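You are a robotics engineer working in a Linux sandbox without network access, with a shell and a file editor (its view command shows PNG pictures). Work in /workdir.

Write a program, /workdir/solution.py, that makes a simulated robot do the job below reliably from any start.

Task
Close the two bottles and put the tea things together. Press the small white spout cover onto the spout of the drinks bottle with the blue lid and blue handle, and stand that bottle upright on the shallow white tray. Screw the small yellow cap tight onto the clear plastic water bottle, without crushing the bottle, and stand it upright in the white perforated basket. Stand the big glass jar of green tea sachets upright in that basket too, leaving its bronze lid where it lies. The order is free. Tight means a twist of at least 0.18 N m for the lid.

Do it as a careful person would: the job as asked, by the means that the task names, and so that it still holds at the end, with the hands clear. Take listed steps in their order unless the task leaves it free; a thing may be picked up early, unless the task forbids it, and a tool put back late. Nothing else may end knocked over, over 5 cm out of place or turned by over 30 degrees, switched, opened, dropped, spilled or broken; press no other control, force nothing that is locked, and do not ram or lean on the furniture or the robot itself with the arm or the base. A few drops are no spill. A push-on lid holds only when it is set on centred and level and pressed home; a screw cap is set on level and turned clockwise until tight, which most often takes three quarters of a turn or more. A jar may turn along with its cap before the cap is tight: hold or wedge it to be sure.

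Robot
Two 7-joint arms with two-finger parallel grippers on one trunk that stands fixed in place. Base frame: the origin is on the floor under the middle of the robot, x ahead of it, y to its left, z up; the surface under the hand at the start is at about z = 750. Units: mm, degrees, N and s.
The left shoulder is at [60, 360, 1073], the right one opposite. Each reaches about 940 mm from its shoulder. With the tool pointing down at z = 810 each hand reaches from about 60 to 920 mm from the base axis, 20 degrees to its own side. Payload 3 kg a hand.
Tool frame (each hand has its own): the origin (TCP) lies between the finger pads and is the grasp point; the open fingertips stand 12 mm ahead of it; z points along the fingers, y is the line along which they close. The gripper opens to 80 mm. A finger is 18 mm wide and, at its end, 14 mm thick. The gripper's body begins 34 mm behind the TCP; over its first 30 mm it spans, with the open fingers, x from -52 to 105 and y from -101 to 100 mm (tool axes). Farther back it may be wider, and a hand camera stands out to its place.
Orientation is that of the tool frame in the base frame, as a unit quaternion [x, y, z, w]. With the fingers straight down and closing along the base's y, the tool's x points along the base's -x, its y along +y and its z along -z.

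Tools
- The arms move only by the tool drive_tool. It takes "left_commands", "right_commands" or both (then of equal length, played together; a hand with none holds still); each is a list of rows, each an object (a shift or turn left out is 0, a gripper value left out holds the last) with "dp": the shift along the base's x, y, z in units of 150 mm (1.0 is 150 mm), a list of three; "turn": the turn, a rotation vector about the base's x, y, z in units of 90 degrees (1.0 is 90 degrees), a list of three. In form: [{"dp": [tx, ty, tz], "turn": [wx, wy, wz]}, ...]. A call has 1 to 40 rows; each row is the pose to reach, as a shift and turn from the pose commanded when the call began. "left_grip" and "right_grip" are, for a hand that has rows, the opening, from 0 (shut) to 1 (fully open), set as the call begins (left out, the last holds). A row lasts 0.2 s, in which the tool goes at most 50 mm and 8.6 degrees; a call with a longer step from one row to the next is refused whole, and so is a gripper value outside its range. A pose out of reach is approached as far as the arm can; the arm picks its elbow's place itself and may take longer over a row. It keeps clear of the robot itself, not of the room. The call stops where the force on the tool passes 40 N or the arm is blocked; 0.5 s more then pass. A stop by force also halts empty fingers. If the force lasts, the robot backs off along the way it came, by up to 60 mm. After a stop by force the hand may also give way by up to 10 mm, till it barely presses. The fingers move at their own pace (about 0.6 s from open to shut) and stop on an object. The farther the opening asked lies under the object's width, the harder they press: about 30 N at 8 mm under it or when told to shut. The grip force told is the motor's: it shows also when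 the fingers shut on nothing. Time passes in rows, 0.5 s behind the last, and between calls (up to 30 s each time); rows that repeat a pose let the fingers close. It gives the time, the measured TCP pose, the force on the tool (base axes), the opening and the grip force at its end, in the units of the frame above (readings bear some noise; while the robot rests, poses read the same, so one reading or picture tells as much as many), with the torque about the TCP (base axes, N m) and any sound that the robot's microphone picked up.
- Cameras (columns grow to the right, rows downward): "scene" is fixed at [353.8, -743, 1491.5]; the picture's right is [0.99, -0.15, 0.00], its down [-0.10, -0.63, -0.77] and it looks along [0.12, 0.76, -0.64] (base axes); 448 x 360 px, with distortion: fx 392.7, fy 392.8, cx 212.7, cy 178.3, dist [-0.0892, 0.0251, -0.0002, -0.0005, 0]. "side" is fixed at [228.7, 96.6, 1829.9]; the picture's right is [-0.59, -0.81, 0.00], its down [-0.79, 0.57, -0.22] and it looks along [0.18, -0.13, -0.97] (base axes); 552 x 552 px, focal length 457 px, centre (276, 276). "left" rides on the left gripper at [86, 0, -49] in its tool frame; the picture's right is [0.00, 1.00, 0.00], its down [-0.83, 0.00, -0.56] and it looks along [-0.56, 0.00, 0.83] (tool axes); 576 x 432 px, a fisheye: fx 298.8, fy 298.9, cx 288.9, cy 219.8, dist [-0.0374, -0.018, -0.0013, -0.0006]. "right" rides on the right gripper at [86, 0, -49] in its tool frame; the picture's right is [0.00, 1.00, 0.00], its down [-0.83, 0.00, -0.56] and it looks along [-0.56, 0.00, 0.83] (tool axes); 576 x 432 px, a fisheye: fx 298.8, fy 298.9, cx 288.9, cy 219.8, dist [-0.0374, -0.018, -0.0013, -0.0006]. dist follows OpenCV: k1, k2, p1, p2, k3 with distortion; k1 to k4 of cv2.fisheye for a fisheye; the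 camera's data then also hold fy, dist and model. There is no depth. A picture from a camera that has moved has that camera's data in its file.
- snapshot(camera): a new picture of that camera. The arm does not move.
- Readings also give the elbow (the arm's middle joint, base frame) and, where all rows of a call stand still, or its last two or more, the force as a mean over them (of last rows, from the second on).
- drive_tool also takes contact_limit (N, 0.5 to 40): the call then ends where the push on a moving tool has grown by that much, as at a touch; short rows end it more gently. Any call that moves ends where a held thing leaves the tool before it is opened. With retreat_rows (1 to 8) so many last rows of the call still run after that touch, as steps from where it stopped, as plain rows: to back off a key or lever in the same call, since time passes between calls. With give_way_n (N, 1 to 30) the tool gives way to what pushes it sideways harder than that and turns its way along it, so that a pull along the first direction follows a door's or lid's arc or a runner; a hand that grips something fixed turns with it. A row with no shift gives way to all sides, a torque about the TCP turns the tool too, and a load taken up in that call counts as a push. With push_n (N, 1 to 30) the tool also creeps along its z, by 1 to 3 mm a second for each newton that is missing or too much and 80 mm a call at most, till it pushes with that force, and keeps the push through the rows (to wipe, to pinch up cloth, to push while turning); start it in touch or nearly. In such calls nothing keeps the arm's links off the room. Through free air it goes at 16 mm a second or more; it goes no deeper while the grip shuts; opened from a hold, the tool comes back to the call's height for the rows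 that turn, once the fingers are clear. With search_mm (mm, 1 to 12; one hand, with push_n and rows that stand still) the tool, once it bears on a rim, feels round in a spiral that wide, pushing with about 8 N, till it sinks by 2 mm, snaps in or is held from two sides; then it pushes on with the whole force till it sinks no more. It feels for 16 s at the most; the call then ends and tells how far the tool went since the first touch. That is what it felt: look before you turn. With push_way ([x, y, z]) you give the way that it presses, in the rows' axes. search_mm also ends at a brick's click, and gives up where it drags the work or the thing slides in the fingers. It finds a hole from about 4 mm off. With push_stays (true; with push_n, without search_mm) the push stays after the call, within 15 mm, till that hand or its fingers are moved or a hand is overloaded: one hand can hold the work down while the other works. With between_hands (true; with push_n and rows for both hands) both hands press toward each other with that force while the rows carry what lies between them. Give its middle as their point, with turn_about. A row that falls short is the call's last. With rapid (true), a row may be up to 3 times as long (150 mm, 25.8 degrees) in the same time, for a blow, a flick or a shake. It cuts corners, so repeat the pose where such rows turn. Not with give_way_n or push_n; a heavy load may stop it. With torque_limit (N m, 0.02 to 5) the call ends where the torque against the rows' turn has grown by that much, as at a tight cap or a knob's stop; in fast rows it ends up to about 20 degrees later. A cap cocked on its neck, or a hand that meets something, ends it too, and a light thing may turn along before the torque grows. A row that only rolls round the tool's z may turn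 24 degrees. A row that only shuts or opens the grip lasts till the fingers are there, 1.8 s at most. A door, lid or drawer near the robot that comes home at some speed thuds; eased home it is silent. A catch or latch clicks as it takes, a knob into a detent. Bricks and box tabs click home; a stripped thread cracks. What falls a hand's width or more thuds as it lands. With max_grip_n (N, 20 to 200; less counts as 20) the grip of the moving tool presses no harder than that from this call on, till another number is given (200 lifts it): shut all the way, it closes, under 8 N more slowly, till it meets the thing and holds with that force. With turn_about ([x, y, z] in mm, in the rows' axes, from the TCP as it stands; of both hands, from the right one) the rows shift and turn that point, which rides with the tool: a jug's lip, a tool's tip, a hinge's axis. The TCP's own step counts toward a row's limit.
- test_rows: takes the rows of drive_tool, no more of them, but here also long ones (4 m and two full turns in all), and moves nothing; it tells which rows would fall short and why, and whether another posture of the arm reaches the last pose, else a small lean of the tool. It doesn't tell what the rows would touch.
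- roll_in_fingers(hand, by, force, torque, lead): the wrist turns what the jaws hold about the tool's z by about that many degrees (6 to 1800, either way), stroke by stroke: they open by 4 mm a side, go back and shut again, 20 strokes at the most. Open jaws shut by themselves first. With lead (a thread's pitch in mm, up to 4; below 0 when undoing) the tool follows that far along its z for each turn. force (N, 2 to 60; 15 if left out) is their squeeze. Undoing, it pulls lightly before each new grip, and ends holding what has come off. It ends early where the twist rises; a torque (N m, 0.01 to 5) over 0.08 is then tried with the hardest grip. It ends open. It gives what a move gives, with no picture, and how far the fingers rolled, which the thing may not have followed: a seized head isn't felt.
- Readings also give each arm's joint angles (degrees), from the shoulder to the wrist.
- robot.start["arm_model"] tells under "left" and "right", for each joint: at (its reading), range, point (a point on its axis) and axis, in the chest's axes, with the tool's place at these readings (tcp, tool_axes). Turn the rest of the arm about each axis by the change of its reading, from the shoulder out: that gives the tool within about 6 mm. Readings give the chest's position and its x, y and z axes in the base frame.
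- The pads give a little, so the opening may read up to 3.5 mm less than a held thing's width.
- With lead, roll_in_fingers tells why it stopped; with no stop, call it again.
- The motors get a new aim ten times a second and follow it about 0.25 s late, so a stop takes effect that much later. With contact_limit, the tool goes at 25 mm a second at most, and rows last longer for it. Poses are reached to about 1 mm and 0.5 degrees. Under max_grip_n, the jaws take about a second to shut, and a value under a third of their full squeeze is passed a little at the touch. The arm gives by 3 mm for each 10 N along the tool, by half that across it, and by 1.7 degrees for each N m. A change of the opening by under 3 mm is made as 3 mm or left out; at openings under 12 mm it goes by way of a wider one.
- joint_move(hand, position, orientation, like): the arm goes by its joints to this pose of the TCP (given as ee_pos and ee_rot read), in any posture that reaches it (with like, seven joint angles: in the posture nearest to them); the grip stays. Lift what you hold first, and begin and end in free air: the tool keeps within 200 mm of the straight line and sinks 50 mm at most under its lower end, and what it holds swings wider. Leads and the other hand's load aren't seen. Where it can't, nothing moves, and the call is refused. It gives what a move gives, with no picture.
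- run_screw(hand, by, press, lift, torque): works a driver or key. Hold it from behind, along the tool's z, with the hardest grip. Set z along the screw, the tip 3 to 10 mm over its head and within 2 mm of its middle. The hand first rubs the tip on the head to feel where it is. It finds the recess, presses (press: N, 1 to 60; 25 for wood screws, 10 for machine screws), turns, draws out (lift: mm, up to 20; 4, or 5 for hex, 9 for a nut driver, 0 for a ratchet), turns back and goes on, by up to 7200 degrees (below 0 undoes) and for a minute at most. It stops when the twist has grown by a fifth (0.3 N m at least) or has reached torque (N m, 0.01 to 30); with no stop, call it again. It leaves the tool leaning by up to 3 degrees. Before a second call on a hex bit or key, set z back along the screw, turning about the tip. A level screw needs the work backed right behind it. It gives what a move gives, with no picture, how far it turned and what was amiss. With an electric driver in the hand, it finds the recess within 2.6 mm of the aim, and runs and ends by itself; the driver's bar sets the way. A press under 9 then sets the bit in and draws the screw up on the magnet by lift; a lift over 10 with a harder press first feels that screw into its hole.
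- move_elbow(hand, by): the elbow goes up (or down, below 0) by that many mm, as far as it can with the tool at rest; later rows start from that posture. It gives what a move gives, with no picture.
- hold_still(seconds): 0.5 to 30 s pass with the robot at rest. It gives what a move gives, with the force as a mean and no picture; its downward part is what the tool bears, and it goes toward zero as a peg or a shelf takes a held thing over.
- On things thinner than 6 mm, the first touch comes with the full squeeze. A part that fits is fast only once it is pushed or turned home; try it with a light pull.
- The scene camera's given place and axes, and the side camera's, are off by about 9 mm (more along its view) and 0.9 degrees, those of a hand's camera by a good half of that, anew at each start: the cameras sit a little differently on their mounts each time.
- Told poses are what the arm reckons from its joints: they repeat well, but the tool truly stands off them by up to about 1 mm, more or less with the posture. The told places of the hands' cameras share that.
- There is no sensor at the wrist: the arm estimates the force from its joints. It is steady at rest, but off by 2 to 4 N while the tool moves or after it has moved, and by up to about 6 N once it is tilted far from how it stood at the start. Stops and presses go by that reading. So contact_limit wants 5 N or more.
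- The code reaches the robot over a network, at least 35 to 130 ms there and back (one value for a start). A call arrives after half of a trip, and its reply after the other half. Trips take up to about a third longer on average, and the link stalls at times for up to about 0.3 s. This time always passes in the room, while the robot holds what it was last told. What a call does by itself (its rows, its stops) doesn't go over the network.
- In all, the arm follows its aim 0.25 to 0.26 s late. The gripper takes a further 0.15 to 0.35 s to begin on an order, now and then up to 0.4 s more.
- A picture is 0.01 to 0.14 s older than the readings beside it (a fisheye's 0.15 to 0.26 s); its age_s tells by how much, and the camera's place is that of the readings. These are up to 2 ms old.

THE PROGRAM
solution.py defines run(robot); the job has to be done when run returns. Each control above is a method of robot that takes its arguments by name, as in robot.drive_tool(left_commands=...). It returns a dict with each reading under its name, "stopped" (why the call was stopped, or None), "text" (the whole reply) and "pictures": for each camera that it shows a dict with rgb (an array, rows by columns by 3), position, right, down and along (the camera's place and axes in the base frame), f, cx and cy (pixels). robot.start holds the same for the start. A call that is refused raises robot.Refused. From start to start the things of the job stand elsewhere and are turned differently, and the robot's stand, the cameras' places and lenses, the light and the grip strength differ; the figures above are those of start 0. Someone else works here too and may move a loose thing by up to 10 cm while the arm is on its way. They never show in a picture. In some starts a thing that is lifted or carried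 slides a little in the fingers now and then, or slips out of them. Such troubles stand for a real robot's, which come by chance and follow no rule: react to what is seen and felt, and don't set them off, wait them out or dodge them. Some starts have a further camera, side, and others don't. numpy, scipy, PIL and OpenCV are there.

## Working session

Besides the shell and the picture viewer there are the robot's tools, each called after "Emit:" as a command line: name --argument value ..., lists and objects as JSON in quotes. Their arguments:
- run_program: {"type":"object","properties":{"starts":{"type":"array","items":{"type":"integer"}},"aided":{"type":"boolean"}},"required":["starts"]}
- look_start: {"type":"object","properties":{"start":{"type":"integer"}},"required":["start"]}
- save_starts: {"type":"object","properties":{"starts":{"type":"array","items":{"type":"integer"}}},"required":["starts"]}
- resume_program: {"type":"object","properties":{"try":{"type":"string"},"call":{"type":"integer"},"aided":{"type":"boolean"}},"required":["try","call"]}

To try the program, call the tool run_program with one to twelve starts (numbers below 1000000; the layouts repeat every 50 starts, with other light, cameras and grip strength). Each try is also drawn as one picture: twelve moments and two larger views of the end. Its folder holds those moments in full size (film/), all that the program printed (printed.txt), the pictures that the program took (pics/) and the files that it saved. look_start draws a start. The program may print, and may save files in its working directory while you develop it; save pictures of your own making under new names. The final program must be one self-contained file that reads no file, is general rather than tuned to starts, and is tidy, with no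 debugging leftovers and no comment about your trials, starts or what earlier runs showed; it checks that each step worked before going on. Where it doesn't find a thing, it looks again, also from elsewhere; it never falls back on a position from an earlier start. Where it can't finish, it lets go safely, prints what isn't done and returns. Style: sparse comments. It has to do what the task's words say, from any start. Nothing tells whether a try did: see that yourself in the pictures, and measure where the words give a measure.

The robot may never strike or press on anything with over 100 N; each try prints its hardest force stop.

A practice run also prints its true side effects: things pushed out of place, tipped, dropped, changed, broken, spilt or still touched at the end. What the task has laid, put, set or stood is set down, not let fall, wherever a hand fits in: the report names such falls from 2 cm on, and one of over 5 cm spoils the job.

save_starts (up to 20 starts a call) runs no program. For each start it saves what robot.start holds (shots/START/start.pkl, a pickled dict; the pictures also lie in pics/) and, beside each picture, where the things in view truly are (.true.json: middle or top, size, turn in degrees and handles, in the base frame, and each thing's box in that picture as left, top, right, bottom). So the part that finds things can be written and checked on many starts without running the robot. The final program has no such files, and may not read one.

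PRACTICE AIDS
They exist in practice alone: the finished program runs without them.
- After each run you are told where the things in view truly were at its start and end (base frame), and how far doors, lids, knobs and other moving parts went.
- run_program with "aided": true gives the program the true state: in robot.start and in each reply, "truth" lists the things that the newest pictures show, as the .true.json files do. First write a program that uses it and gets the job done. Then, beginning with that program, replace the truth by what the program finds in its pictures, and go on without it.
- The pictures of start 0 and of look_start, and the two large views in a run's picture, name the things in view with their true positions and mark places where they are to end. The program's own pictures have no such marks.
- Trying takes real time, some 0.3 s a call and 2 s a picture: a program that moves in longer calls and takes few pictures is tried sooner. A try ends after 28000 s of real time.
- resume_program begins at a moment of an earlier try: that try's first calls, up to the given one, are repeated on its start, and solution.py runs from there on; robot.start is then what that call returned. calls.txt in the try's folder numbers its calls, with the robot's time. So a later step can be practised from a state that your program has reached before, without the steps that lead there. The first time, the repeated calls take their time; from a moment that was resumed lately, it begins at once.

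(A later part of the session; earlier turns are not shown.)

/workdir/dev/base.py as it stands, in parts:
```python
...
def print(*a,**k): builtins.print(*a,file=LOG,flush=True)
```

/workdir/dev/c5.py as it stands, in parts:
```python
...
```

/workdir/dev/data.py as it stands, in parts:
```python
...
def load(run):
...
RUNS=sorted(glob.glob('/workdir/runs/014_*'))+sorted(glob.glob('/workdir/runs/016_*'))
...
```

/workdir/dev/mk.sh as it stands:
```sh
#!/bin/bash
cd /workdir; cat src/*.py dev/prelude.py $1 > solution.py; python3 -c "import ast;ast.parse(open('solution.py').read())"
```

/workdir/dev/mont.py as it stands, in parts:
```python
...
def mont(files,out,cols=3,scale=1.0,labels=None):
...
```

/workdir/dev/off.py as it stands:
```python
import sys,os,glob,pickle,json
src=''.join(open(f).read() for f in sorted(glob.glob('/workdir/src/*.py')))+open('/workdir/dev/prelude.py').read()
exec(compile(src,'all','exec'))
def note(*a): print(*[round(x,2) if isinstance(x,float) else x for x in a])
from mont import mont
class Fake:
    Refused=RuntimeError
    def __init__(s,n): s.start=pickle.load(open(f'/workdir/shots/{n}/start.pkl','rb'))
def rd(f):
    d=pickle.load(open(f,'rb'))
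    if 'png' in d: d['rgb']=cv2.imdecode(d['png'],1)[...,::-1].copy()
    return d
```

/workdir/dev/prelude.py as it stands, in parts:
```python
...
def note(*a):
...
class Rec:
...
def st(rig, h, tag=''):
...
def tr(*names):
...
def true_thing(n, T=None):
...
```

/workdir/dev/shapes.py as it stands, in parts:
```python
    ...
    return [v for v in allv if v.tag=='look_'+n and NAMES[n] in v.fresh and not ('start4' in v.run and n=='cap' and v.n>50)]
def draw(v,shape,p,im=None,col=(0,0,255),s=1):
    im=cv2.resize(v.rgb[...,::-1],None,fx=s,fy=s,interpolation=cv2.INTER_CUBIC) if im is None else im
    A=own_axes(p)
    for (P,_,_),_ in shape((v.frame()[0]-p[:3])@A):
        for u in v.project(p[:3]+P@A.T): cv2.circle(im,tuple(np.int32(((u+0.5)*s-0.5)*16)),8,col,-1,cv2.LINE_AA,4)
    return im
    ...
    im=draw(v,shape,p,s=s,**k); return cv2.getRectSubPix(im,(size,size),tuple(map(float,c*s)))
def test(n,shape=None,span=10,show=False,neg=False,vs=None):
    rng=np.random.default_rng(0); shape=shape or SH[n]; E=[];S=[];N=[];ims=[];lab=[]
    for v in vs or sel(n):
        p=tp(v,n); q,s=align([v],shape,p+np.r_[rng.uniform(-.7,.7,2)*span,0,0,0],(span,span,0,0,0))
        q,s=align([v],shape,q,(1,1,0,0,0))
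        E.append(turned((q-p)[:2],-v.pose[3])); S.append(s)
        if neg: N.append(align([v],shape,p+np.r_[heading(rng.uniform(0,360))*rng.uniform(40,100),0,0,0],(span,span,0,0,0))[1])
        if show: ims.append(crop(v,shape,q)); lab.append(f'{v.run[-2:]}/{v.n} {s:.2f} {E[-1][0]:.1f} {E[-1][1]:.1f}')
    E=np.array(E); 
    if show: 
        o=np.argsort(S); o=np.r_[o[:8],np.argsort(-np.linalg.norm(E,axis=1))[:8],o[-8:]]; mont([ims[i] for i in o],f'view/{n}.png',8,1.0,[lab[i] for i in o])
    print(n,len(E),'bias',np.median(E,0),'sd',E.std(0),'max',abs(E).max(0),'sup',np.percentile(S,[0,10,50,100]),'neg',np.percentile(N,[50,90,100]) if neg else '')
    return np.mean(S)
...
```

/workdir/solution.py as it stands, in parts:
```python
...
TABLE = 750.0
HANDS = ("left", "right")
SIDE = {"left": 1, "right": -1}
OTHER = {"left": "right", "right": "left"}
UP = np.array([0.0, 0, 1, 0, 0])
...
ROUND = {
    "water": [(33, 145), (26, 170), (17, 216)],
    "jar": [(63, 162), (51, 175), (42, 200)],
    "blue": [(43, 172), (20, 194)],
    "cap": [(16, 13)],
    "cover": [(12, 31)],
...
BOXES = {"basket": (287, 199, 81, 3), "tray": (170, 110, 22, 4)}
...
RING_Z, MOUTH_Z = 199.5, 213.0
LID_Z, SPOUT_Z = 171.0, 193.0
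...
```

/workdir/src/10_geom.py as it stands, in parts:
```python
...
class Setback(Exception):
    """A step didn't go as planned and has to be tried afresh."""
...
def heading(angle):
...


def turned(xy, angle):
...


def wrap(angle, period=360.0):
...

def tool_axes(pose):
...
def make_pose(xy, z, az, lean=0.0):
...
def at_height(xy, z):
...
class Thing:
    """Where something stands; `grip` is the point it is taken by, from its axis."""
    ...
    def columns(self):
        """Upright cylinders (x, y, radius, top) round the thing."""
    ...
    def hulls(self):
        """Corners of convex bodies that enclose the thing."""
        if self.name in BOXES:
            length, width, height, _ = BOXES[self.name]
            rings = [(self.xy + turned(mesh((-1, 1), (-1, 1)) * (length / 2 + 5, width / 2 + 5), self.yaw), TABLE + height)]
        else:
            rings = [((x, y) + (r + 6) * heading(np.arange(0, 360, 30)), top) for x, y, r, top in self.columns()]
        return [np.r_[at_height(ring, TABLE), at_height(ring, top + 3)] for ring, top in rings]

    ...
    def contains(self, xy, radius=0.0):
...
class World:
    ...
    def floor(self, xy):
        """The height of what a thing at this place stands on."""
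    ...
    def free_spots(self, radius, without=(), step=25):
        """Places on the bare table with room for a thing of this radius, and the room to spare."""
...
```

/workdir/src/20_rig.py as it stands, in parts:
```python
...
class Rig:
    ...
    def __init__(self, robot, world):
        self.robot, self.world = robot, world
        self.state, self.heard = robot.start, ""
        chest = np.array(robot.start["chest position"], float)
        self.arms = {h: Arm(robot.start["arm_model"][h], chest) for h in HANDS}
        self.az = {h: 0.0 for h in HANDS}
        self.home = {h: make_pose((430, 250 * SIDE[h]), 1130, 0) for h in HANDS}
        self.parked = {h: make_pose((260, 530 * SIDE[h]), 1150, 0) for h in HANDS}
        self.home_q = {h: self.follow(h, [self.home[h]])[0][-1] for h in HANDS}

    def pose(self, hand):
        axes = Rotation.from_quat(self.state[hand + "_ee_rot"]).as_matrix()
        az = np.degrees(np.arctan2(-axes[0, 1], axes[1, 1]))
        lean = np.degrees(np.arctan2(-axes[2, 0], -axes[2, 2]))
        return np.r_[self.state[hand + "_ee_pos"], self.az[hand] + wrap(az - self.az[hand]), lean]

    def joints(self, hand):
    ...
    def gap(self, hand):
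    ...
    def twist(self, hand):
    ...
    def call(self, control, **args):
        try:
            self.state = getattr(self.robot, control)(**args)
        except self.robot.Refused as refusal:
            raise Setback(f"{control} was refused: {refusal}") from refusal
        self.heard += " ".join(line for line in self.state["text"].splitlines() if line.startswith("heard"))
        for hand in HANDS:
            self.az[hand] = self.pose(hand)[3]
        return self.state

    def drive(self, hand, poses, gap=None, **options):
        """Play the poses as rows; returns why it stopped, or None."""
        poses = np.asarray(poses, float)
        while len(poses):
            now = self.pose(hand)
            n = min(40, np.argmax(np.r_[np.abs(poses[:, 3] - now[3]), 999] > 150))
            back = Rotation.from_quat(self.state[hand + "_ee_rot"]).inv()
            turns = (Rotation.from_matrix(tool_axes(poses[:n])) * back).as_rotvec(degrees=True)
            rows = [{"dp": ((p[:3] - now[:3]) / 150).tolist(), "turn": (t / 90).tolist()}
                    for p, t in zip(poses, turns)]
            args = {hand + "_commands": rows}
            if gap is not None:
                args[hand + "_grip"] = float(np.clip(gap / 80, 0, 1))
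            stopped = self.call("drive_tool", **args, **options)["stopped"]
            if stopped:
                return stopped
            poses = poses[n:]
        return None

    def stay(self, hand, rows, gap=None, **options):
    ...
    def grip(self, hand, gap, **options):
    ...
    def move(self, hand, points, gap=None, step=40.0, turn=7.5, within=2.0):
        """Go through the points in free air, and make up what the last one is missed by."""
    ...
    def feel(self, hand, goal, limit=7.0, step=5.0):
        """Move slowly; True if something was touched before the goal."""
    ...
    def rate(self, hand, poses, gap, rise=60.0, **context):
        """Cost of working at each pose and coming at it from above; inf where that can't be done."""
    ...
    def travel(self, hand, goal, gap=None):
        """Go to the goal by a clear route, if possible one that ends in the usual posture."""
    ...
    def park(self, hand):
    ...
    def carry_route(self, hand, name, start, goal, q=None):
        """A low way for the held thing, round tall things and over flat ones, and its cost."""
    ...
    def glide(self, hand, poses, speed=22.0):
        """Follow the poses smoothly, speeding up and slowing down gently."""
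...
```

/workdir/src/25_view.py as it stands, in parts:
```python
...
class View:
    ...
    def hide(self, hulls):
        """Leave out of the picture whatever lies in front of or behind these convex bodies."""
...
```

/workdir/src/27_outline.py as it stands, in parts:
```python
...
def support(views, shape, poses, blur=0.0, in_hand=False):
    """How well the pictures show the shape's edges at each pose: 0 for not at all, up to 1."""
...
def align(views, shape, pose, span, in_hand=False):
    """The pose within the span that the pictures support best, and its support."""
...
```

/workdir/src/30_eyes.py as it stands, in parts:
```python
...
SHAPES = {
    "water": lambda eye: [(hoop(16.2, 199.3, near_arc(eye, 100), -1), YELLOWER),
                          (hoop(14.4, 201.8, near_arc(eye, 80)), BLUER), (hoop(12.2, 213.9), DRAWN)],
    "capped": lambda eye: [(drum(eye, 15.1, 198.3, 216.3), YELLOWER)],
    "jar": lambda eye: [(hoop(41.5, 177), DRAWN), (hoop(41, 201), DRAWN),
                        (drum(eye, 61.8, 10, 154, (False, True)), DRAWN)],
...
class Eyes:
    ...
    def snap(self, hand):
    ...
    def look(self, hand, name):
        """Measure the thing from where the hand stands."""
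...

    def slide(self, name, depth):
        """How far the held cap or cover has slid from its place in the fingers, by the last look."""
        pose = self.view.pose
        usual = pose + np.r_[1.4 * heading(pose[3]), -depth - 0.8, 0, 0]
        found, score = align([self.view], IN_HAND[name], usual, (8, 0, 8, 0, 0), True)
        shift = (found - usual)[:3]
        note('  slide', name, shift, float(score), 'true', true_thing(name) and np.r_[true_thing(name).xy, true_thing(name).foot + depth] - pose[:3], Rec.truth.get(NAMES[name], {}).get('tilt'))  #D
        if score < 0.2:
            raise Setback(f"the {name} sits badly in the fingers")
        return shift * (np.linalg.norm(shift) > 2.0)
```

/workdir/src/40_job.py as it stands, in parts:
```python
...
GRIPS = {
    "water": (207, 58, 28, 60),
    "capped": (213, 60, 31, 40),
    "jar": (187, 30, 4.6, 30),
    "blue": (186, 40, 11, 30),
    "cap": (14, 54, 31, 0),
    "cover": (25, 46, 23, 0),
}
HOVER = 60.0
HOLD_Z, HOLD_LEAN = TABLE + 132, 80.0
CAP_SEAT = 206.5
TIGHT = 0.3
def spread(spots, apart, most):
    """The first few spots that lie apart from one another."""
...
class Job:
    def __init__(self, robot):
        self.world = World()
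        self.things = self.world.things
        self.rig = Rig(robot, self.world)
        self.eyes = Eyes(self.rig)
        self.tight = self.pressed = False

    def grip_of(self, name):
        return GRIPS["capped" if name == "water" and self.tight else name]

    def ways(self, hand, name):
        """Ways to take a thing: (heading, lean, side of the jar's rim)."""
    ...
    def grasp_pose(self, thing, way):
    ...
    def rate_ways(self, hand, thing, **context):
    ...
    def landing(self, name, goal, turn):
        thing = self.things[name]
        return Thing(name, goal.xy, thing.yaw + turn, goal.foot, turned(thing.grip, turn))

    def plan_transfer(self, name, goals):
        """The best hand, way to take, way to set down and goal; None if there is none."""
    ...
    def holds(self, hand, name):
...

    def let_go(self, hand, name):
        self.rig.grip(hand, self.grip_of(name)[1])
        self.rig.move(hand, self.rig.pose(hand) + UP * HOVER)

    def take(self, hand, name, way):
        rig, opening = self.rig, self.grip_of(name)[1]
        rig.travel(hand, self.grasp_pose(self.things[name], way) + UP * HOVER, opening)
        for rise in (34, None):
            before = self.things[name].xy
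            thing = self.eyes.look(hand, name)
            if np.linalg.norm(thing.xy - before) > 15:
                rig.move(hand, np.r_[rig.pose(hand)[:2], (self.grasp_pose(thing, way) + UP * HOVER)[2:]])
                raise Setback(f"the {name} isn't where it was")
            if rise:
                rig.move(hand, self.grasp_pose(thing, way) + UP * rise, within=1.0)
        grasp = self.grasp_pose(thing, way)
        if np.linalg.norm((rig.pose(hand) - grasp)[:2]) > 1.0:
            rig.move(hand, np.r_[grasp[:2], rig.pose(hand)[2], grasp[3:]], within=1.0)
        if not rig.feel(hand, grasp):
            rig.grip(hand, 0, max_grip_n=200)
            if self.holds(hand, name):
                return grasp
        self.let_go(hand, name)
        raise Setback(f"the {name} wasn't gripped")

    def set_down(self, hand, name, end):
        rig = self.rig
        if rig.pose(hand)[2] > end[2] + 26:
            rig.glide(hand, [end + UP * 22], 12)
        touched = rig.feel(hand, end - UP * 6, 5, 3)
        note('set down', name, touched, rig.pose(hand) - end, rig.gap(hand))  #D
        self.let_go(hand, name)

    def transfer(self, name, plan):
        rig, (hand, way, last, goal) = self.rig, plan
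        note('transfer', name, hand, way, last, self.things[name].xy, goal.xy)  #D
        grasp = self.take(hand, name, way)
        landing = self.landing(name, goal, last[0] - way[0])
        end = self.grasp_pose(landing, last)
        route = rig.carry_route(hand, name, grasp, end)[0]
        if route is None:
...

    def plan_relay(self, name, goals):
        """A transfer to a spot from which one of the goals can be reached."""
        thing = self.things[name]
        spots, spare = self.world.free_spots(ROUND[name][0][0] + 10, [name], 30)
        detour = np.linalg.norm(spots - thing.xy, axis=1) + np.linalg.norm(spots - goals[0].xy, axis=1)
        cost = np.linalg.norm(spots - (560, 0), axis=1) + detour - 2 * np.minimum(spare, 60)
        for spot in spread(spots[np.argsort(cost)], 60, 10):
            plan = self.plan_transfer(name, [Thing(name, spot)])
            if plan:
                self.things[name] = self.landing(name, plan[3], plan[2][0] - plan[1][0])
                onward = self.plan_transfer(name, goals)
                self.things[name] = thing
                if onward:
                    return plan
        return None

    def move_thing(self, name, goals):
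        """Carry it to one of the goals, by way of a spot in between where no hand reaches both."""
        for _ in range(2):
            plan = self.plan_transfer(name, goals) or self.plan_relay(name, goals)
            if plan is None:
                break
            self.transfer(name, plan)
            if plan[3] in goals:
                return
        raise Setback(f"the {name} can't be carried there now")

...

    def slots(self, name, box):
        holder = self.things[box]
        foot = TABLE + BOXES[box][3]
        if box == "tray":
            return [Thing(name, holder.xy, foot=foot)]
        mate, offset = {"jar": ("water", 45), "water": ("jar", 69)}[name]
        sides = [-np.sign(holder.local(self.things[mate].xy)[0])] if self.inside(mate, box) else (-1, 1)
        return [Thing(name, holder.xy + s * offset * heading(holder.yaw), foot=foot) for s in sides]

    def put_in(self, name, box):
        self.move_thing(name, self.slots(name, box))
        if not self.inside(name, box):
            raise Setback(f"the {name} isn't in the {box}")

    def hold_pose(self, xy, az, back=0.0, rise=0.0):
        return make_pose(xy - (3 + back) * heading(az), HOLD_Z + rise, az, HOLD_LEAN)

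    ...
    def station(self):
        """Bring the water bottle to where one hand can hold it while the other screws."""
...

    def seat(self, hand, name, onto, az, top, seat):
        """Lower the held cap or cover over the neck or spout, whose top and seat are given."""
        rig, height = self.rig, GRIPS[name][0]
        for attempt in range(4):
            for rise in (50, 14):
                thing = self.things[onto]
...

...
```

```bash
cd /workdir && python3 - <<'EOF'
p='src/20_rig.py'; s=open(p).read()
s=s.replace("        self.az = {h: 0.0 for h in HANDS}\n","        self.angles = {h: np.zeros(2) for h in HANDS}\n")
s=s.replace('''        az = np.degrees(np.arctan2(-axes[0, 1], axes[1, 1]))
        lean = np.degrees(np.arctan2(-axes[2, 0], -axes[2, 2]))
        return np.r_[self.state[hand + "_ee_pos"], self.az[hand] + wrap(az - self.az[hand]), lean]
''','''        angles = np.degrees(np.arctan2([-axes[0, 1], -axes[2, 0]], [axes[1, 1], -axes[2, 2]]))
        return np.r_[self.state[hand + "_ee_pos"], self.angles[hand] + wrap(angles - self.angles[hand])]
''')
s=s.replace("            self.az[hand] = self.pose(hand)[3]\n","            self.angles[hand] = self.pose(hand)[3:]\n")
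a=s.index("            n = min(40, np.argmax"); b=s.index("            if gap is not None:\n                args[hand")
s=s[:a]+'''            n = min(36, np.argmax(np.r_[np.linalg.norm(poses[:, 3:] - now[3:], axis=1), 999] > 150))
            back = Rotation.from_quat(self.state[hand + "_ee_rot"]).inv()
            turns = (Rotation.from_matrix(tool_axes(poses[:n])) * back).as_rotvec(degrees=True)
            rows = np.c_[(poses[:n, :3] - now[:3]) / 150, turns / 90]
            rows = np.r_[np.linspace(0, rows[0], int(np.linalg.norm(turns[0]) / 8) + 2)[1:-1], rows]
            args = {hand + "_commands": [{"dp": row[:3].tolist(), "turn": row[3:].tolist()} for row in rows]}
'''+s[b:]
open(p,'w').write(s)

p='src/40_job.py'; s=open(p).read()
s=s.replace('''    "blue": (186, 40, 11, 30),
''','''    "blue": (186, 40, 11, 30),
    "covered": (196, 46, 23, 20),
''')
s=s.replace('''HOVER = 60.0
''','''CLOSED = {"water": "capped", "blue": "covered"}
TITLES = {"water": "water bottle", "blue": "drinks bottle", "cover": "spout cover"}
HOVER = 60.0
''') if False else s.replace('HOVER = 60.0\n','CLOSED = {"water": "capped", "blue": "covered"}\nHOVER = 60.0\n')
s=s.replace('''        self.tight = self.pressed = False

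    def grip_of(self, name):
        return GRIPS["capped" if name == "water" and self.tight else name]
''','''        self.done, self.missing = set(), []
        self.load = {}

    def grip_of(self, name):
        return GRIPS[CLOSED[name] if name in CLOSED and self.things[name].closed else name]
''')
s=s.replace('''goal.foot, turned(thing.grip, turn))
''','''goal.foot, turned(thing.grip, turn), thing.closed)
''')
a=s.index('    def let_go(self'); b=s.index('    def plan_relay(self')
s=s[:a]+'''    def let_go(self, hand, name):
        self.rig.grip(hand, self.grip_of(name)[1])
        self.load.pop(hand, None)
        self.rig.move(hand, self.rig.pose(hand) + UP * HOVER)

    def take(self, hand, name, way):
        rig, known = self.rig, self.things[name]
        rig.travel(hand, self.grasp_pose(known, way) + UP * HOVER, self.grip_of(name)[1])
        for rise in (34, None):
            thing = self.eyes.look(hand, name)
            if np.linalg.norm(thing.xy - known.xy) > 20:
                raise Setback(f"the {name} has moved")
            if rise:
                rig.move(hand, self.grasp_pose(thing, way) + UP * rise, self.grip_of(name)[1], within=1.0)
        grasp = self.grasp_pose(thing, way)
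        if np.linalg.norm((rig.pose(hand) - grasp)[:2]) > 1.0:
            rig.move(hand, np.r_[grasp[:2], rig.pose(hand)[2], grasp[3:]], within=1.0)
        if not rig.feel(hand, grasp):
            rig.grip(hand, 0, max_grip_n=200)
            if self.holds(hand, name):
                self.load[hand] = name
                return grasp
        self.let_go(hand, name)
        raise Setback(f"the {name} wasn't gripped")

    def set_down(self, hand, name, end):
        rig = self.rig
        if rig.pose(hand)[2] > end[2] + 26:
            rig.glide(hand, [end + UP * 22], 12)
        for limit in (5, 9):
            touched = rig.feel(hand, end - UP * 6, limit, 3)
            note('set down', name, touched, rig.pose(hand) - end, rig.gap(hand))  #D
            if rig.pose(hand)[2] < end[2] + 6:
                break
        held = self.holds(hand, name)
        self.let_go(hand, name)
        if not held:
            raise Setback(f"the {name} slipped out of the fingers")

    def carry(self, hand, name, end):
        """Carry the held thing to just over the end pose, keeping track of where it is."""
        rig, thing, start = self.rig, self.things[name], self.rig.pose(hand)
        route = rig.carry_route(hand, name, start, end)[0]
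        if route is None:
            raise Setback(f"there is no way to carry the {name}")
        stopped = rig.glide(hand, route)
        now = rig.pose(hand)
        turn = now[3] - start[3]
        there = Thing(name, now[:2] + turned(thing.xy - start[:2], turn), foot=thing.foot + now[2] - start[2])
        self.things[name] = self.landing(name, there, turn)
        if stopped or not self.holds(hand, name):
            st(rig, hand, 'LOST'); Rec.tag = 'lost'; rig.robot.snapshot(camera=hand); tr(name)  #D
            raise Setback(f"the {name} didn't arrive: {stopped}")

    def transfer(self, name, plan, box=None):
        """Carry out the plan; if that fails, the thing goes back to where it was."""
        rig, (hand, way, last, goal) = self.rig, plan
        note('transfer', name, hand, way, last, self.things[name].xy, goal.xy)  #D
        grasp = end = self.take(hand, name, way)
        self.done.discard(name)
        try:
            over = self.grasp_pose(self.landing(name, goal, last[0] - way[0]), last)
            self.carry(hand, name, over)
            if box:
                self.eyes.confirm(hand, box)
            end = over
        except Setback:
            end = np.r_[rig.pose(hand)[:2], grasp[2], rig.pose(hand)[3:]]
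            if self.holds(hand, name):
                self.carry(hand, name, grasp)
                end = grasp
            raise
        finally:
            self.things[name].foot = self.world.floor(self.things[name].xy)
            if self.holds(hand, name):
                self.set_down(hand, name, end)
            else:
                self.let_go(hand, name)
        rig.park(hand)

'''+s[b:]
a=s.index('    def move_thing(self'); b=s.index('    def slots(self')
s=s[:a]+'''    def move_thing(self, name, goals, box=None):
        """Carry it to one of the goals, by way of a spot in between where no hand reaches both."""
        for _ in range(2):
            plan = self.plan_transfer(name, goals)
            if plan:
                return self.transfer(name, plan, box)
            plan = self.plan_relay(name, goals)
            if plan is None:
                break
            self.transfer(name, plan)
        raise Setback(f"the {name} can't be carried there now")

    def inside(self, name, box):
        return (name in self.things and box in self.things
                and self.things[box].contains(self.things[name].xy, ROUND[name][0][0]))

'''+s[b:]
a=s.index('    def put_in(self'); b=s.index('    def hold_pose(self')
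s=s[:a]+'''    def put_in(self, name, box):
        self.move_thing(name, self.slots(name, box), box)
        self.done.add(name)

'''+s[b:]
a=s.index('    def seat(self')
s=s[:a]+'''    def put_back(self, hand, name):
        """Set the held cap or cover down on the nearest roomy spot."""
        rig = self.rig
        spots, spare = self.world.free_spots(45)
        cost = np.linalg.norm(spots - rig.pose(hand)[:2], axis=1) - 3 * np.minimum(spare, 60)
        for spot in spread(spots[np.argsort(cost)], 50, 12):
            thing = Thing(name, spot)
            cost = self.rate_ways(hand, thing)
            if cost.min() < np.inf:
                end = self.grasp_pose(thing, self.ways(hand, name)[cost.argmin()])
                rig.travel(hand, end + UP * HOVER)
                self.things[name] = thing
                return self.set_down(hand, name, end)
        raise Setback(f"there is no room to put the {name} down")

    def seat(self, hand, name, onto, az, top, seat):
        """Lower the held cap or cover over the neck or spout, whose top and seat are given."""
        rig, depth = self.rig, GRIPS[name][0]
        for _ in range(3):
            for rise in (50, 14):
                thing = self.things[onto]
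                rig.move(hand, make_pose(thing.xy + thing.grip, thing.foot + top + depth + rise, az), within=1.0)
                thing = self.eyes.look(hand, onto)
                slide = self.eyes.slide(name, depth)
            pose = make_pose(thing.xy + thing.grip - slide[:2], thing.foot + depth - slide[2], az)
            rig.move(hand, pose + UP * (top + 5), within=0.5)
            rig.feel(hand, pose + UP * (seat - 4), 5, 2)
            note('seat', name, rig.pose(hand)[2] - pose[2] - seat, slide)  #D
            if rig.pose(hand)[2] - pose[2] > (top + seat) / 2:
                rig.stay(hand, 5, push_n=6, search_mm=4)
                note('searched', rig.pose(hand) - pose - UP * seat)  #D
            if not self.holds(hand, name):
                raise Setback(f"the {name} slipped out of the fingers")
            if rig.pose(hand)[2] - pose[2] < seat + 3:
                return
            rig.move(hand, rig.pose(hand) + UP * 15)
        raise Setback(f"the {name} doesn't go on")

    @contextmanager
    def steadying(self, holder, az):
        """One hand holds the water bottle lightly round its shoulder, watched by the other."""
        rig, hand = self.rig, OTHER[holder]
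        before = self.eyes.look(hand, "water").xy
        rig.travel(holder, self.hold_pose(before, az, 65, 65), 80)
        xy = self.eyes.look(hand, "water").xy
        try:
            rig.move(holder, self.hold_pose(xy, az, 20), step=15)
            rig.feel(holder, self.hold_pose(xy, az))
            width = rig.grip(holder, 0, max_grip_n=20)
            st(rig, holder, 'hold')  #D
            if abs(width - HOLD_WIDTH) > 8:
                raise Setback("the water bottle wasn't gripped")
            yield
        finally:
            rig.grip(holder, 80, max_grip_n=200)
            rig.move(holder, [self.hold_pose(xy, az, 20), self.hold_pose(xy, az, 65, 65)], step=15)

    def tighten(self, hand):
        """Screw the seated cap down, then turn on until the holding hand feels that it is tight."""
        rig, holder = self.rig, OTHER[hand]
        rig.stay(hand, 5, push_n=5)
        del self.load[hand]
        self.things["water"].closed = True
        try:
            reply = rig.call("roll_in_fingers", hand=hand, by=900, force=15, torque=TIGHT, lead=3)
            note('rolled', reply.get('fingers rolled'), reply['stopped'], rig.heard); tr('cap', 'water')  #D
            rig.grip(hand, 0, max_grip_n=200)
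            rest = rig.twist(holder)
            for _ in range(8):
                rig.drive(hand, [rig.pose(hand) - [0, 0, 0, 3, 0]] * 5)
                note('twist', rest - rig.twist(holder), rig.twist(hand), rig.pose(hand), rig.gap(hand))  #D
                if rest - rig.twist(holder) > TIGHT:
                    return
            raise Setback("the cap didn't get tight")
        finally:
            self.let_go(hand, "cap")

    def screw_cap(self):
        rig = self.rig
        _, holder, hold_az, az = self.station()
        hand, bottle = OTHER[holder], self.things["water"]
        note('station', self.things['water'].xy, holder, hold_az, az)  #D
        if not bottle.closed:
            self.fetch(hand, "cap")
        rig.travel(hand, make_pose(bottle.xy, TABLE + 330, az))
        with self.steadying(holder, hold_az):
            if hand in self.load:
                self.seat(hand, "cap", "water", az, MOUTH_Z, CAP_SEAT)
            else:
                self.take(hand, "water", np.array([az, 0, 0]))
            self.tighten(hand)
        if self.eyes.look(hand, "water").closed:
            self.done.add("cap")
        tr('cap', 'water')  #D

    def press_cover(self):
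        rig, bottle = self.rig, self.things["blue"]
        options = []
        for hand in HANDS:
            turns = self.ways(hand, "cover")[:, 0]
            cost = rig.rate(hand, make_pose(bottle.xy + bottle.grip, bottle.foot + LID_Z + 25, turns), 46, 80, target="blue")
            cost += np.abs(turns + 30 * SIDE[hand]) / 200
            fetch = 0 if bottle.closed else self.rate_ways(hand, self.things["cover"], target="cover").min()
            options.append((cost.min() + fetch, hand, turns[cost.argmin()]))
        cost, hand, az = min(options)
        if cost == np.inf:
            raise Setback("no hand reaches both the cover and the spout")
        note('cover', hand, az, cost)  #D
        if bottle.closed:
            self.take(hand, "blue", np.array([az, 0, 0]))
        else:
            self.fetch(hand, "cover")
            rig.travel(hand, make_pose(bottle.xy + bottle.grip, bottle.foot + SPOUT_Z + 90, az))
            self.seat(hand, "cover", "blue", az, SPOUT_Z, LID_Z)
        rig.heard = ""
        for force in (12, 18, 24, 30):
            rig.stay(hand, 8, push_n=force)
            st(rig, hand, f'push{force} {rig.heard}'); tr('cover')  #D
            if "snap" in rig.heard:
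                break
        for step in (1, 3):
            if "snap" not in rig.heard:
                rig.feel(hand, rig.pose(hand) - UP * 16, 39, step)
                st(rig, hand, f'hard{step} {rig.heard}'); tr('cover')  #D
        self.let_go(hand, "cover")
        if not self.eyes.look(hand, "blue").closed or "snap" not in rig.heard:
            raise Setback("the cover didn't snap on")
        self.done.add("cover")

    def steps(self):
        """Each part of the job: (what it is, whether it is done, whether it may begin, how it is done)."""
        def known(*names):
            return all(name in self.things for name in names)

        def closing(text, part, bottle, ready, act):
            ready = ready and known(bottle) and (self.things[bottle].closed or known(part))
            return text, part in self.done, ready, act

        def standing(text, name, box, ready):
            stands = name in self.done and name not in self.missing and self.inside(name, box)
            return text, stands, ready and known(name, box), lambda: self.put_in(name, box)

        return [
            closing("screw the cap tight onto the water bottle", "cap", "water", True, self.screw_cap),
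            standing("stand the jar in the basket", "jar", "basket", True),
            standing("stand the water bottle in the basket", "water", "basket", "cap" in self.done),
            standing("stand the drinks bottle on the tray", "blue", "tray", True),
            closing("press the cover onto the spout", "cover", "blue", self.inside("blue", "tray"), self.press_cover),
        ]

    def clear_hands(self):
        """Put down a loose part that a hand still holds, and withdraw both hands."""
        for hand in sorted(HANDS, key=lambda h: -self.rig.pose(h)[2]):
            if hand in self.load:
                name = self.load[hand]
                if name in PARTS.values() and self.holds(hand, name):
                    self.put_back(hand, name)
                self.load.pop(hand, None)
            self.rig.park(hand)

    def survey(self):
        names = [*BOXES, "jar", *PARTS]
        names += [part for name, part in PARTS.items() if not (name in self.things and self.things[name].closed)]
        self.missing = self.eyes.survey(names)

    def run(self):
        tries = Counter()
        while tries["clear the hands"] < 4:
            text = "clear the hands"
            try:
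                self.clear_hands()
                self.survey()
                todo = [(tries[text] // 2, k, text, act) for k, (text, done, ready, act) in enumerate(self.steps())
                        if ready and not done and tries[text] < 5]
                if not todo:
                    break
                _, _, text, act = min(todo)
                note('STEP', text)  #D
                act()
            except Setback as why:
                note('SETBACK', why, _tb.format_exc().splitlines()[-4].strip())  #D
                print(f"setback ({text}): {why}")
            tries[text] += 1
        for text, done, _, _ in self.steps():
            if not done:
                print("not done:", text)


def run(robot):
    robot = Rec(robot)  #D
    Job(robot).run()
'''
s=s.replace('CLOSED = {"water": "capped", "blue": "covered"}\n','CLOSED = {"water": "capped", "blue": "covered"}\nPARTS = {"water": "cap", "blue": "cover"}\n')
s=s.replace('HOLD_Z, HOLD_LEAN = TABLE + 132, 80.0','HOLD_Z, HOLD_LEAN, HOLD_WIDTH = TABLE + 132, 80.0, 61.0')
open(p,'w').write(s)
EOF
grep -h " hold " runs/016*/log.txt | cut -c1-200; grep -h -E "push|twist " runs/016_start2/log.txt | cut -c1-200
```

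```text
[61|126] hold left [444.5  24.  882.1 -80.   80. ] F [-2.3, -1.8, 0.0] M [-0.19, 0.16, 0.21] gap 62.4 gf 16.9 q [  36   18  -10  146  123   74 -164] 
[58|130] hold right [521.9 367.2 882.2  99.9  79.6] F [0.9, 2.3, -3.7] M [0.4, 0.26, 0.24] gap 62.1 gf 16.9 q [  29   71   40   63   75   34 -130] 
[230|556] hold right [648.5 -32.8 882.5 119.9  80.3] F [-5.4, 1.8, -3.7] M [0.39, -0.06, -0.52] gap 62.4 gf 20.8 q [  -7   59   27   79   51   85 -131] 
[57|130] hold left [521.3  -2.3 882.3 -80.1  80. ] F [-1.8, 1.8, 3.7] M [0.2, 0.02, 0.08] gap 62.4 gf 18.9 q [  17   26    8  131  117   65 -161] 
[57|128] hold left [519.5 -26.8 882.1 -79.9  80.1] F [1.7, -1.4, 2.0] M [0.44, 0.36, 0.02] gap 62.3 gf 17.0 q [  30   27   -3  130  122   68 -159] 
[57|128] hold right [471.5 141.8 882.2  80.1  80.3] F [-1.0, -1.9, -1.2] M [0.01, -0.31, -0.18] gap 61.8 gf 19.0 q [  22   32   20  122  132   53 -168] 
[70|161] STOP the twist at the wrist rose to the torque asked for
[70|161] rolled 221.0 the twist at the wrist rose to the torque asked for 
[72|164] twist 0.43 0.4 
[138|298] push12  right [312.5 283.6 949.6  29.9   0.5] F [-1.6, -0.1, 12.1] M [0.11, 0.0, 0.08] gap 22.8 gf 30.2 q [ 28  45  53  90 -39  64  60] 
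[139|300] push18 heard: snap right [312.3 283.7 948.5  29.8   0.6] F [0.3, -1.2, 17.0] M [0.05, 0.18, 0.02] gap 22.8 gf 30.4 q [ 28  45  53  90 -39  64  60] 
```

```bash
cd /workdir/dev && cat > c6.py <<'EOF'
from c5 import *
rng=np.random.default_rng(1); ims=[];lab=[]
for r in RUNS:
    cams,vs=ready(r)
    for v in vs:
        if not v.tag.startswith('over_'): continue
        n=v.tag[5:]; box='tray' if n=='blue' else 'basket'
        t=true_thing(n,v.T); b=true_thing(box,v.T)
        if not b.contains(t.xy): continue
        s0=align([v],SHAPES[box],b.pose(),(8,8,0,5,0))[1]
        for m in ('jar','water','blue'):
            u=true_thing(m,v.T); v.hide([np.r_[at_height((x,y)+(rr+3)*heading(np.arange(0,360,30)),u.foot),at_height((x,y)+(rr+3)*heading(np.arange(0,360,30)),top)] for x,y,rr,top in u.columns()])
        p,s=align([v],SHAPES[box],b.pose(),(8,8,0,5,0))
        neg=[align([v],SHAPES[box],b.pose()+np.r_[d*heading(b.yaw+a),0,0,0],(8,8,0,5,0))[1] for d in(25,60) for a in(0,90,180,270)]
        print(r[-7:],n,v.pose[3:],round(s0,2),round(s,2),(p-b.pose())[[0,1,3]],np.array(neg))
        im=v.rgb[...,::-1]*(0.5+0.5*v.clear[...,None]); ims.append(draw(v,SHAPES[box],p,np.uint8(im).copy())); lab.append(r[-7:]+n)
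mont(ims[:20],'../view/a.png',5,0.55,lab)
EOF
python3 c6.py
```

```text
_start0 jar [29.8   0.03] 0.32 0.57 [-0.7   1.24  0.16] [0.3  0.22 0.41 0.25 0.33 0.21 0.26 0.23]Traceback (most recent call last):
  File "/workdir/dev/c6.py", line 16, in <module>
    im=v.rgb[...,::-1]*(0.5+0.5*v.clear[...,None]); ims.append(draw(v,SHAPES[box],p,np.uint8(im).copy())); lab.append(r[-7:]+n)
                                                               ^^^^
NameError: name 'draw' is not defined
```

View /workdir/view/a.png

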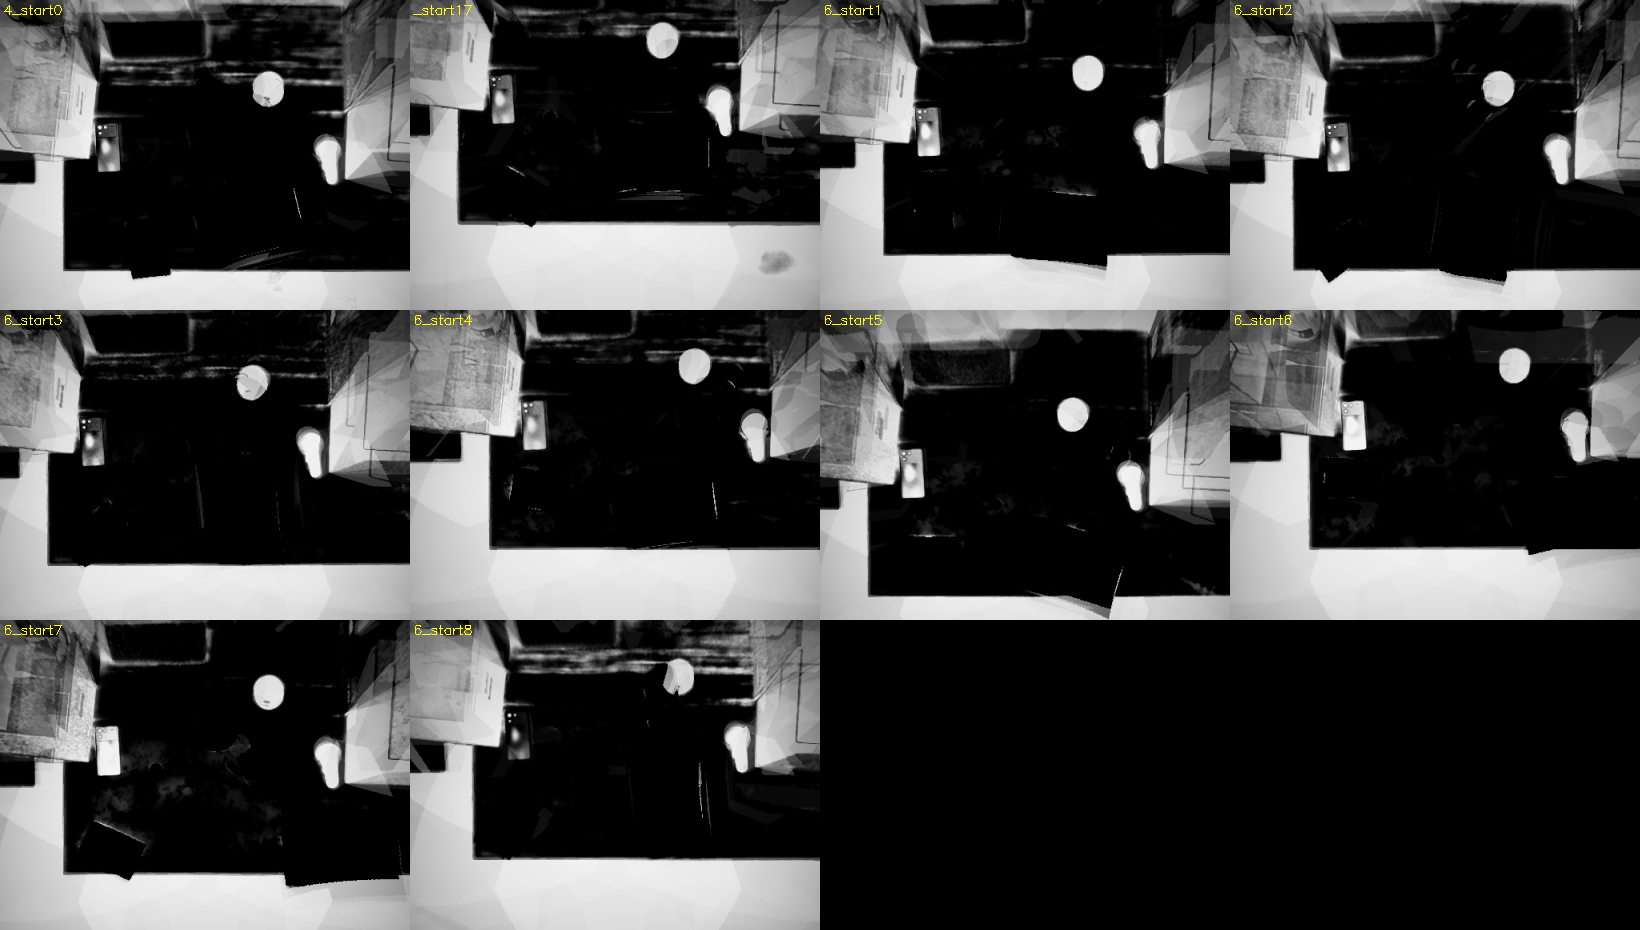

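```bash
cd /workdir/dev && python3 - <<'EOF'
s=open('shapes.py').read()
a=s.index('def draw('); b=s.index('def test(')
open('data.py','a').write(s[a:b])
EOF
python3 c6.py
```

```text
_start0 jar [29.8   0.03] 0.32 0.57 [-0.7   1.24  0.16] [0.3  0.22 0.41 0.25 0.33 0.21 0.26 0.23]
_start0 water [-30.02  -0.22] 0.33 0.56 [-0.15  1.64 -0.23] [0.35 0.09 0.35 0.15 0.32 0.06 0.34 0.15]
_start0 blue [30.27  0.14] 0.23 0.4 [-1.22 -0.36  0.55] [0.35 0.05 0.25 0.04 0.26 0.01 0.29 0.1 ]
start17 jar [29.84 29.84] 0.22 0.45 [-1.86 -0.37  1.17] [ 0.29  0.28  0.08  0.34  0.25  0.18 -0.01  0.37]
start17 water [-29.9   10.16] 0.39 0.49 [ 0.75  1.75 -0.86] [0.19 0.18 0.29 0.29 0.16 0.12 0.16 0.3 ]
start17 blue [30.14 10.1 ] 0.28 0.47 [-0.82 -0.37  0.94] [ 0.31  0.14  0.34  0.23  0.31 -0.04  0.29  0.08]
_start1 jar [29.91 -0.23] 0.35 0.53 [0.18 0.49 0.78] [0.35 0.26 0.23 0.3  0.26 0.23 0.24 0.21]
_start1 blue [-30.16   0.19] 0.28 0.48 [-1.51  0.34  1.41] [0.33 0.18 0.26 0.24 0.29 0.08 0.18 0.11]
_start2 jar [30.27 -0.03] 0.36 0.57 [ 1.3   0.17 -0.47] [0.51 0.06 0.5  0.13 0.42 0.02 0.36 0.09]
_start2 water [-29.91  -0.24] 0.43 0.52 [ 2.83  1.24 -0.23] [0.36 0.14 0.38 0.12 0.37 0.04 0.32 0.12]
_start2 blue [30.27  0.17] 0.24 0.4 [-0.61  1.1   0.08] [0.26 0.25 0.13 0.03 0.2  0.18 0.04 0.03]
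_start3 jar [-44.77  -0.04] 0.37 0.55 [1.74 0.14 0.7 ] [0.48 0.13 0.39 0.16 0.32 0.11 0.35 0.09]
_start3 water [-30.16   0.22] 0.47 0.58 [ 1.26 -0.03  0.94] [0.35 0.17 0.33 0.2  0.3  0.14 0.28 0.16]
_start3 blue [29.91  0.24] 0.27 0.48 [-0.89  0.7   0.23] [0.24 0.21 0.24 0.26 0.13 0.05 0.15 0.11]
_start4 jar [59.9  -0.26] 0.23 0.58 [ 1.79 -0.16  0.78] [0.34 0.24 0.39 0.17 0.43 0.2  0.25 0.15]
_start6 jar [29.91 -0.25] 0.39 0.6 [ 0.82 -0.2   0.7 ] [0.35 0.15 0.45 0.21 0.31 0.13 0.3  0.19]
_start6 water [45.03  0.04] 0.48 0.61 [ 0.39 -0.69  0.55] [0.32 0.18 0.33 0.18 0.24 0.15 0.3  0.15]
_start6 blue [30.05 10.16] 0.3 0.5 [ 0.37 -0.15  0.55] [0.3  0.25 0.28 0.24 0.24 0.08 0.22 0.15]
_start7 jar [15.17  0.07] 0.25 0.4 [ 2.34 -0.92 -0.16] [0.15 0.27 0.22 0.26 0.13 0.23 0.16 0.29]
_start7 water [30.27 -0.06] 0.39 0.55 [ 0.53 -0.33  0.08] [0.26 0.23 0.27 0.19 0.17 0.18 0.3  0.17]
_start7 blue [29.66  0.03] 0.23 0.43 [-0.15 -0.62  0.08] [0.28 0.15 0.24 0.18 0.28 0.03 0.18 0.08]
_start8 jar [90.    0.16] 0.27 0.53 [0.62 0.05 0.  ] [0.29 0.15 0.42 0.13 0.27 0.2  0.37 0.11]
_start8 water [-30.13  -0.08] 0.47 0.55 [1.56 0.88 0.62] [0.29 0.2  0.31 0.17 0.29 0.18 0.3  0.14]
_start8 blue [30.13  9.85] 0.34 0.49 [-1.13 -0.21 -0.62] [0.26 0.22 0.3  0.21 0.19 0.09 0.13 0.13]
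```

View /workdir/view/a.png

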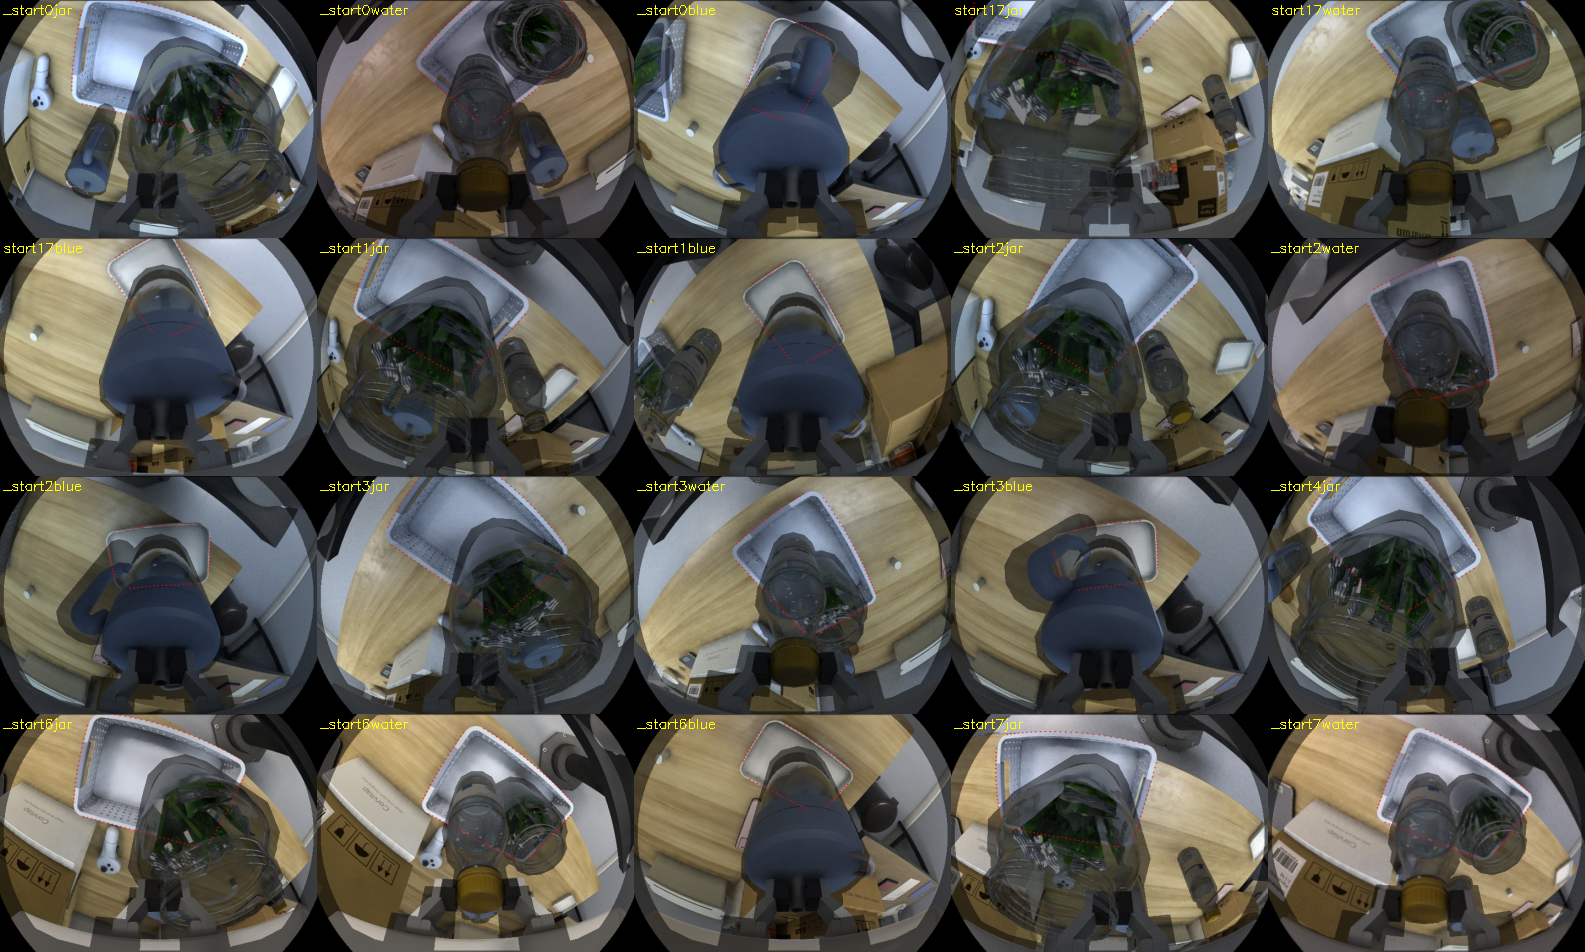

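```bash
cd /workdir && python3 - <<'EOF'
p='src/10_geom.py'; s=open(p).read()
s=s.replace("[np.r_[at_height(ring, TABLE), at_height(ring, top + 3)] for ring, top in rings]","[np.r_[at_height(ring, self.foot), at_height(ring, top + 3)] for ring, top in rings]")
open(p,'w').write(s)
p='src/30_eyes.py'; s=open(p).read()
s=s.replace('''    def slide(self''','''    def confirm(self, hand, box):
        """Make sure, looking past what stands on or hangs over it, that the box is still in its place."""
        Rec.tag = 'over_' + box  #D
        view, shape = self.snap(hand), SHAPES[box]
        view.hide(hull for name, thing in self.things.items() if name not in BOXES for hull in thing.hulls())
        pose, score = align([view], shape, self.things[box].pose(), (5, 5, 0, 2, 0))
        shifts = np.concatenate([np.arange(-110, 111, 2)[:, None] * heading(pose[3] + a) for a in (0, 90)] * 1)
        elsewhere = max(support([view], shape, pose + np.c_[s, np.zeros((len(s), 3))]).max() for s in np.split(shifts, 2))
        note('  confirm', box, float(score), float(elsewhere), pose - self.things[box].pose())  #D
        if score < 0.25 or elsewhere > 1.1 * score:
            raise Setback(f"the {box} isn't where it was")

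    def slide(self''')
s=s.replace('''        shifts = np.concatenate([np.arange(-110, 111, 2)[:, None] * heading(pose[3] + a) for a in (0, 90)] * 1)
        elsewhere = max(support([view], shape, pose + np.c_[s, np.zeros((len(s), 3))]).max() for s in np.split(shifts, 2))
''','''        lines = (pose[:2] + np.arange(-110, 111, 2)[:, None] * heading(pose[3] + a) for a in (0, 90))
        elsewhere = max(support([view], shape, make_pose(line, *pose[2:])).max() for line in lines)
''')
open(p,'w').write(s)
p='src/40_job.py'; s=open(p).read()
a=s.index('    def carry(self'); b=s.index('    def plan_relay(self')
s=s[:a]+'''    def carry(self, hand, name, route):
        """Carry the held thing along the route, keeping track of where it is."""
        rig, thing, start = self.rig, self.things[name], self.rig.pose(hand)
        stopped = rig.glide(hand, route)
        now = rig.pose(hand)
        turn = now[3] - start[3]
        there = Thing(name, now[:2] + turned(thing.xy - start[:2], turn), foot=thing.foot + now[2] - start[2])
        self.things[name] = self.landing(name, there, turn)
        if stopped or not self.holds(hand, name):
            st(rig, hand, 'LOST'); Rec.tag = 'lost'; rig.robot.snapshot(camera=hand); tr(name)  #D
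            raise Setback(f"the {name} didn't arrive: {stopped}")

    def transfer(self, name, plan, box=None):
        """Carry out the plan; if that fails, the thing goes back to where it was."""
        rig, (hand, way, last, goal) = self.rig, plan
        note('transfer', name, hand, way, last, self.things[name].xy, goal.xy)  #D
        grasp = self.take(hand, name, way)
        end = self.grasp_pose(self.landing(name, goal, last[0] - way[0]), last)
        route = rig.carry_route(hand, name, grasp, end)[0]
        if route is None:
            self.let_go(hand, name)
            raise Setback(f"there is no way to carry the {name}")
        self.done.discard(name)
        try:
            self.carry(hand, name, route)
            if box:
                self.eyes.confirm(hand, box)
        except Setback:
            if self.holds(hand, name):
                now, end = rig.pose(hand), grasp
                back = route[np.linalg.norm(route - now, axis=1).argmin()::-1]
                self.carry(hand, name, back + UP * np.maximum(now[2] - back[:, 2:3], 0))
            raise
        finally:
            self.things[name].foot = self.world.floor(self.things[name].xy)
            if self.holds(hand, name):
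                self.set_down(hand, name, np.r_[rig.pose(hand)[:2], end[2], rig.pose(hand)[3:]])
            else:
                self.let_go(hand, name)
        rig.park(hand)

'''+s[b:]
open(p,'w').write(s)
EOF
: > dev/empty.py; dev/mk.sh dev/empty.py; wc solution.py; python3 -m pyflakes solution.py 2>&1 | head
```

```text
 1575  9452 77067 solution.py
python3.13: No module named pyflakes
```

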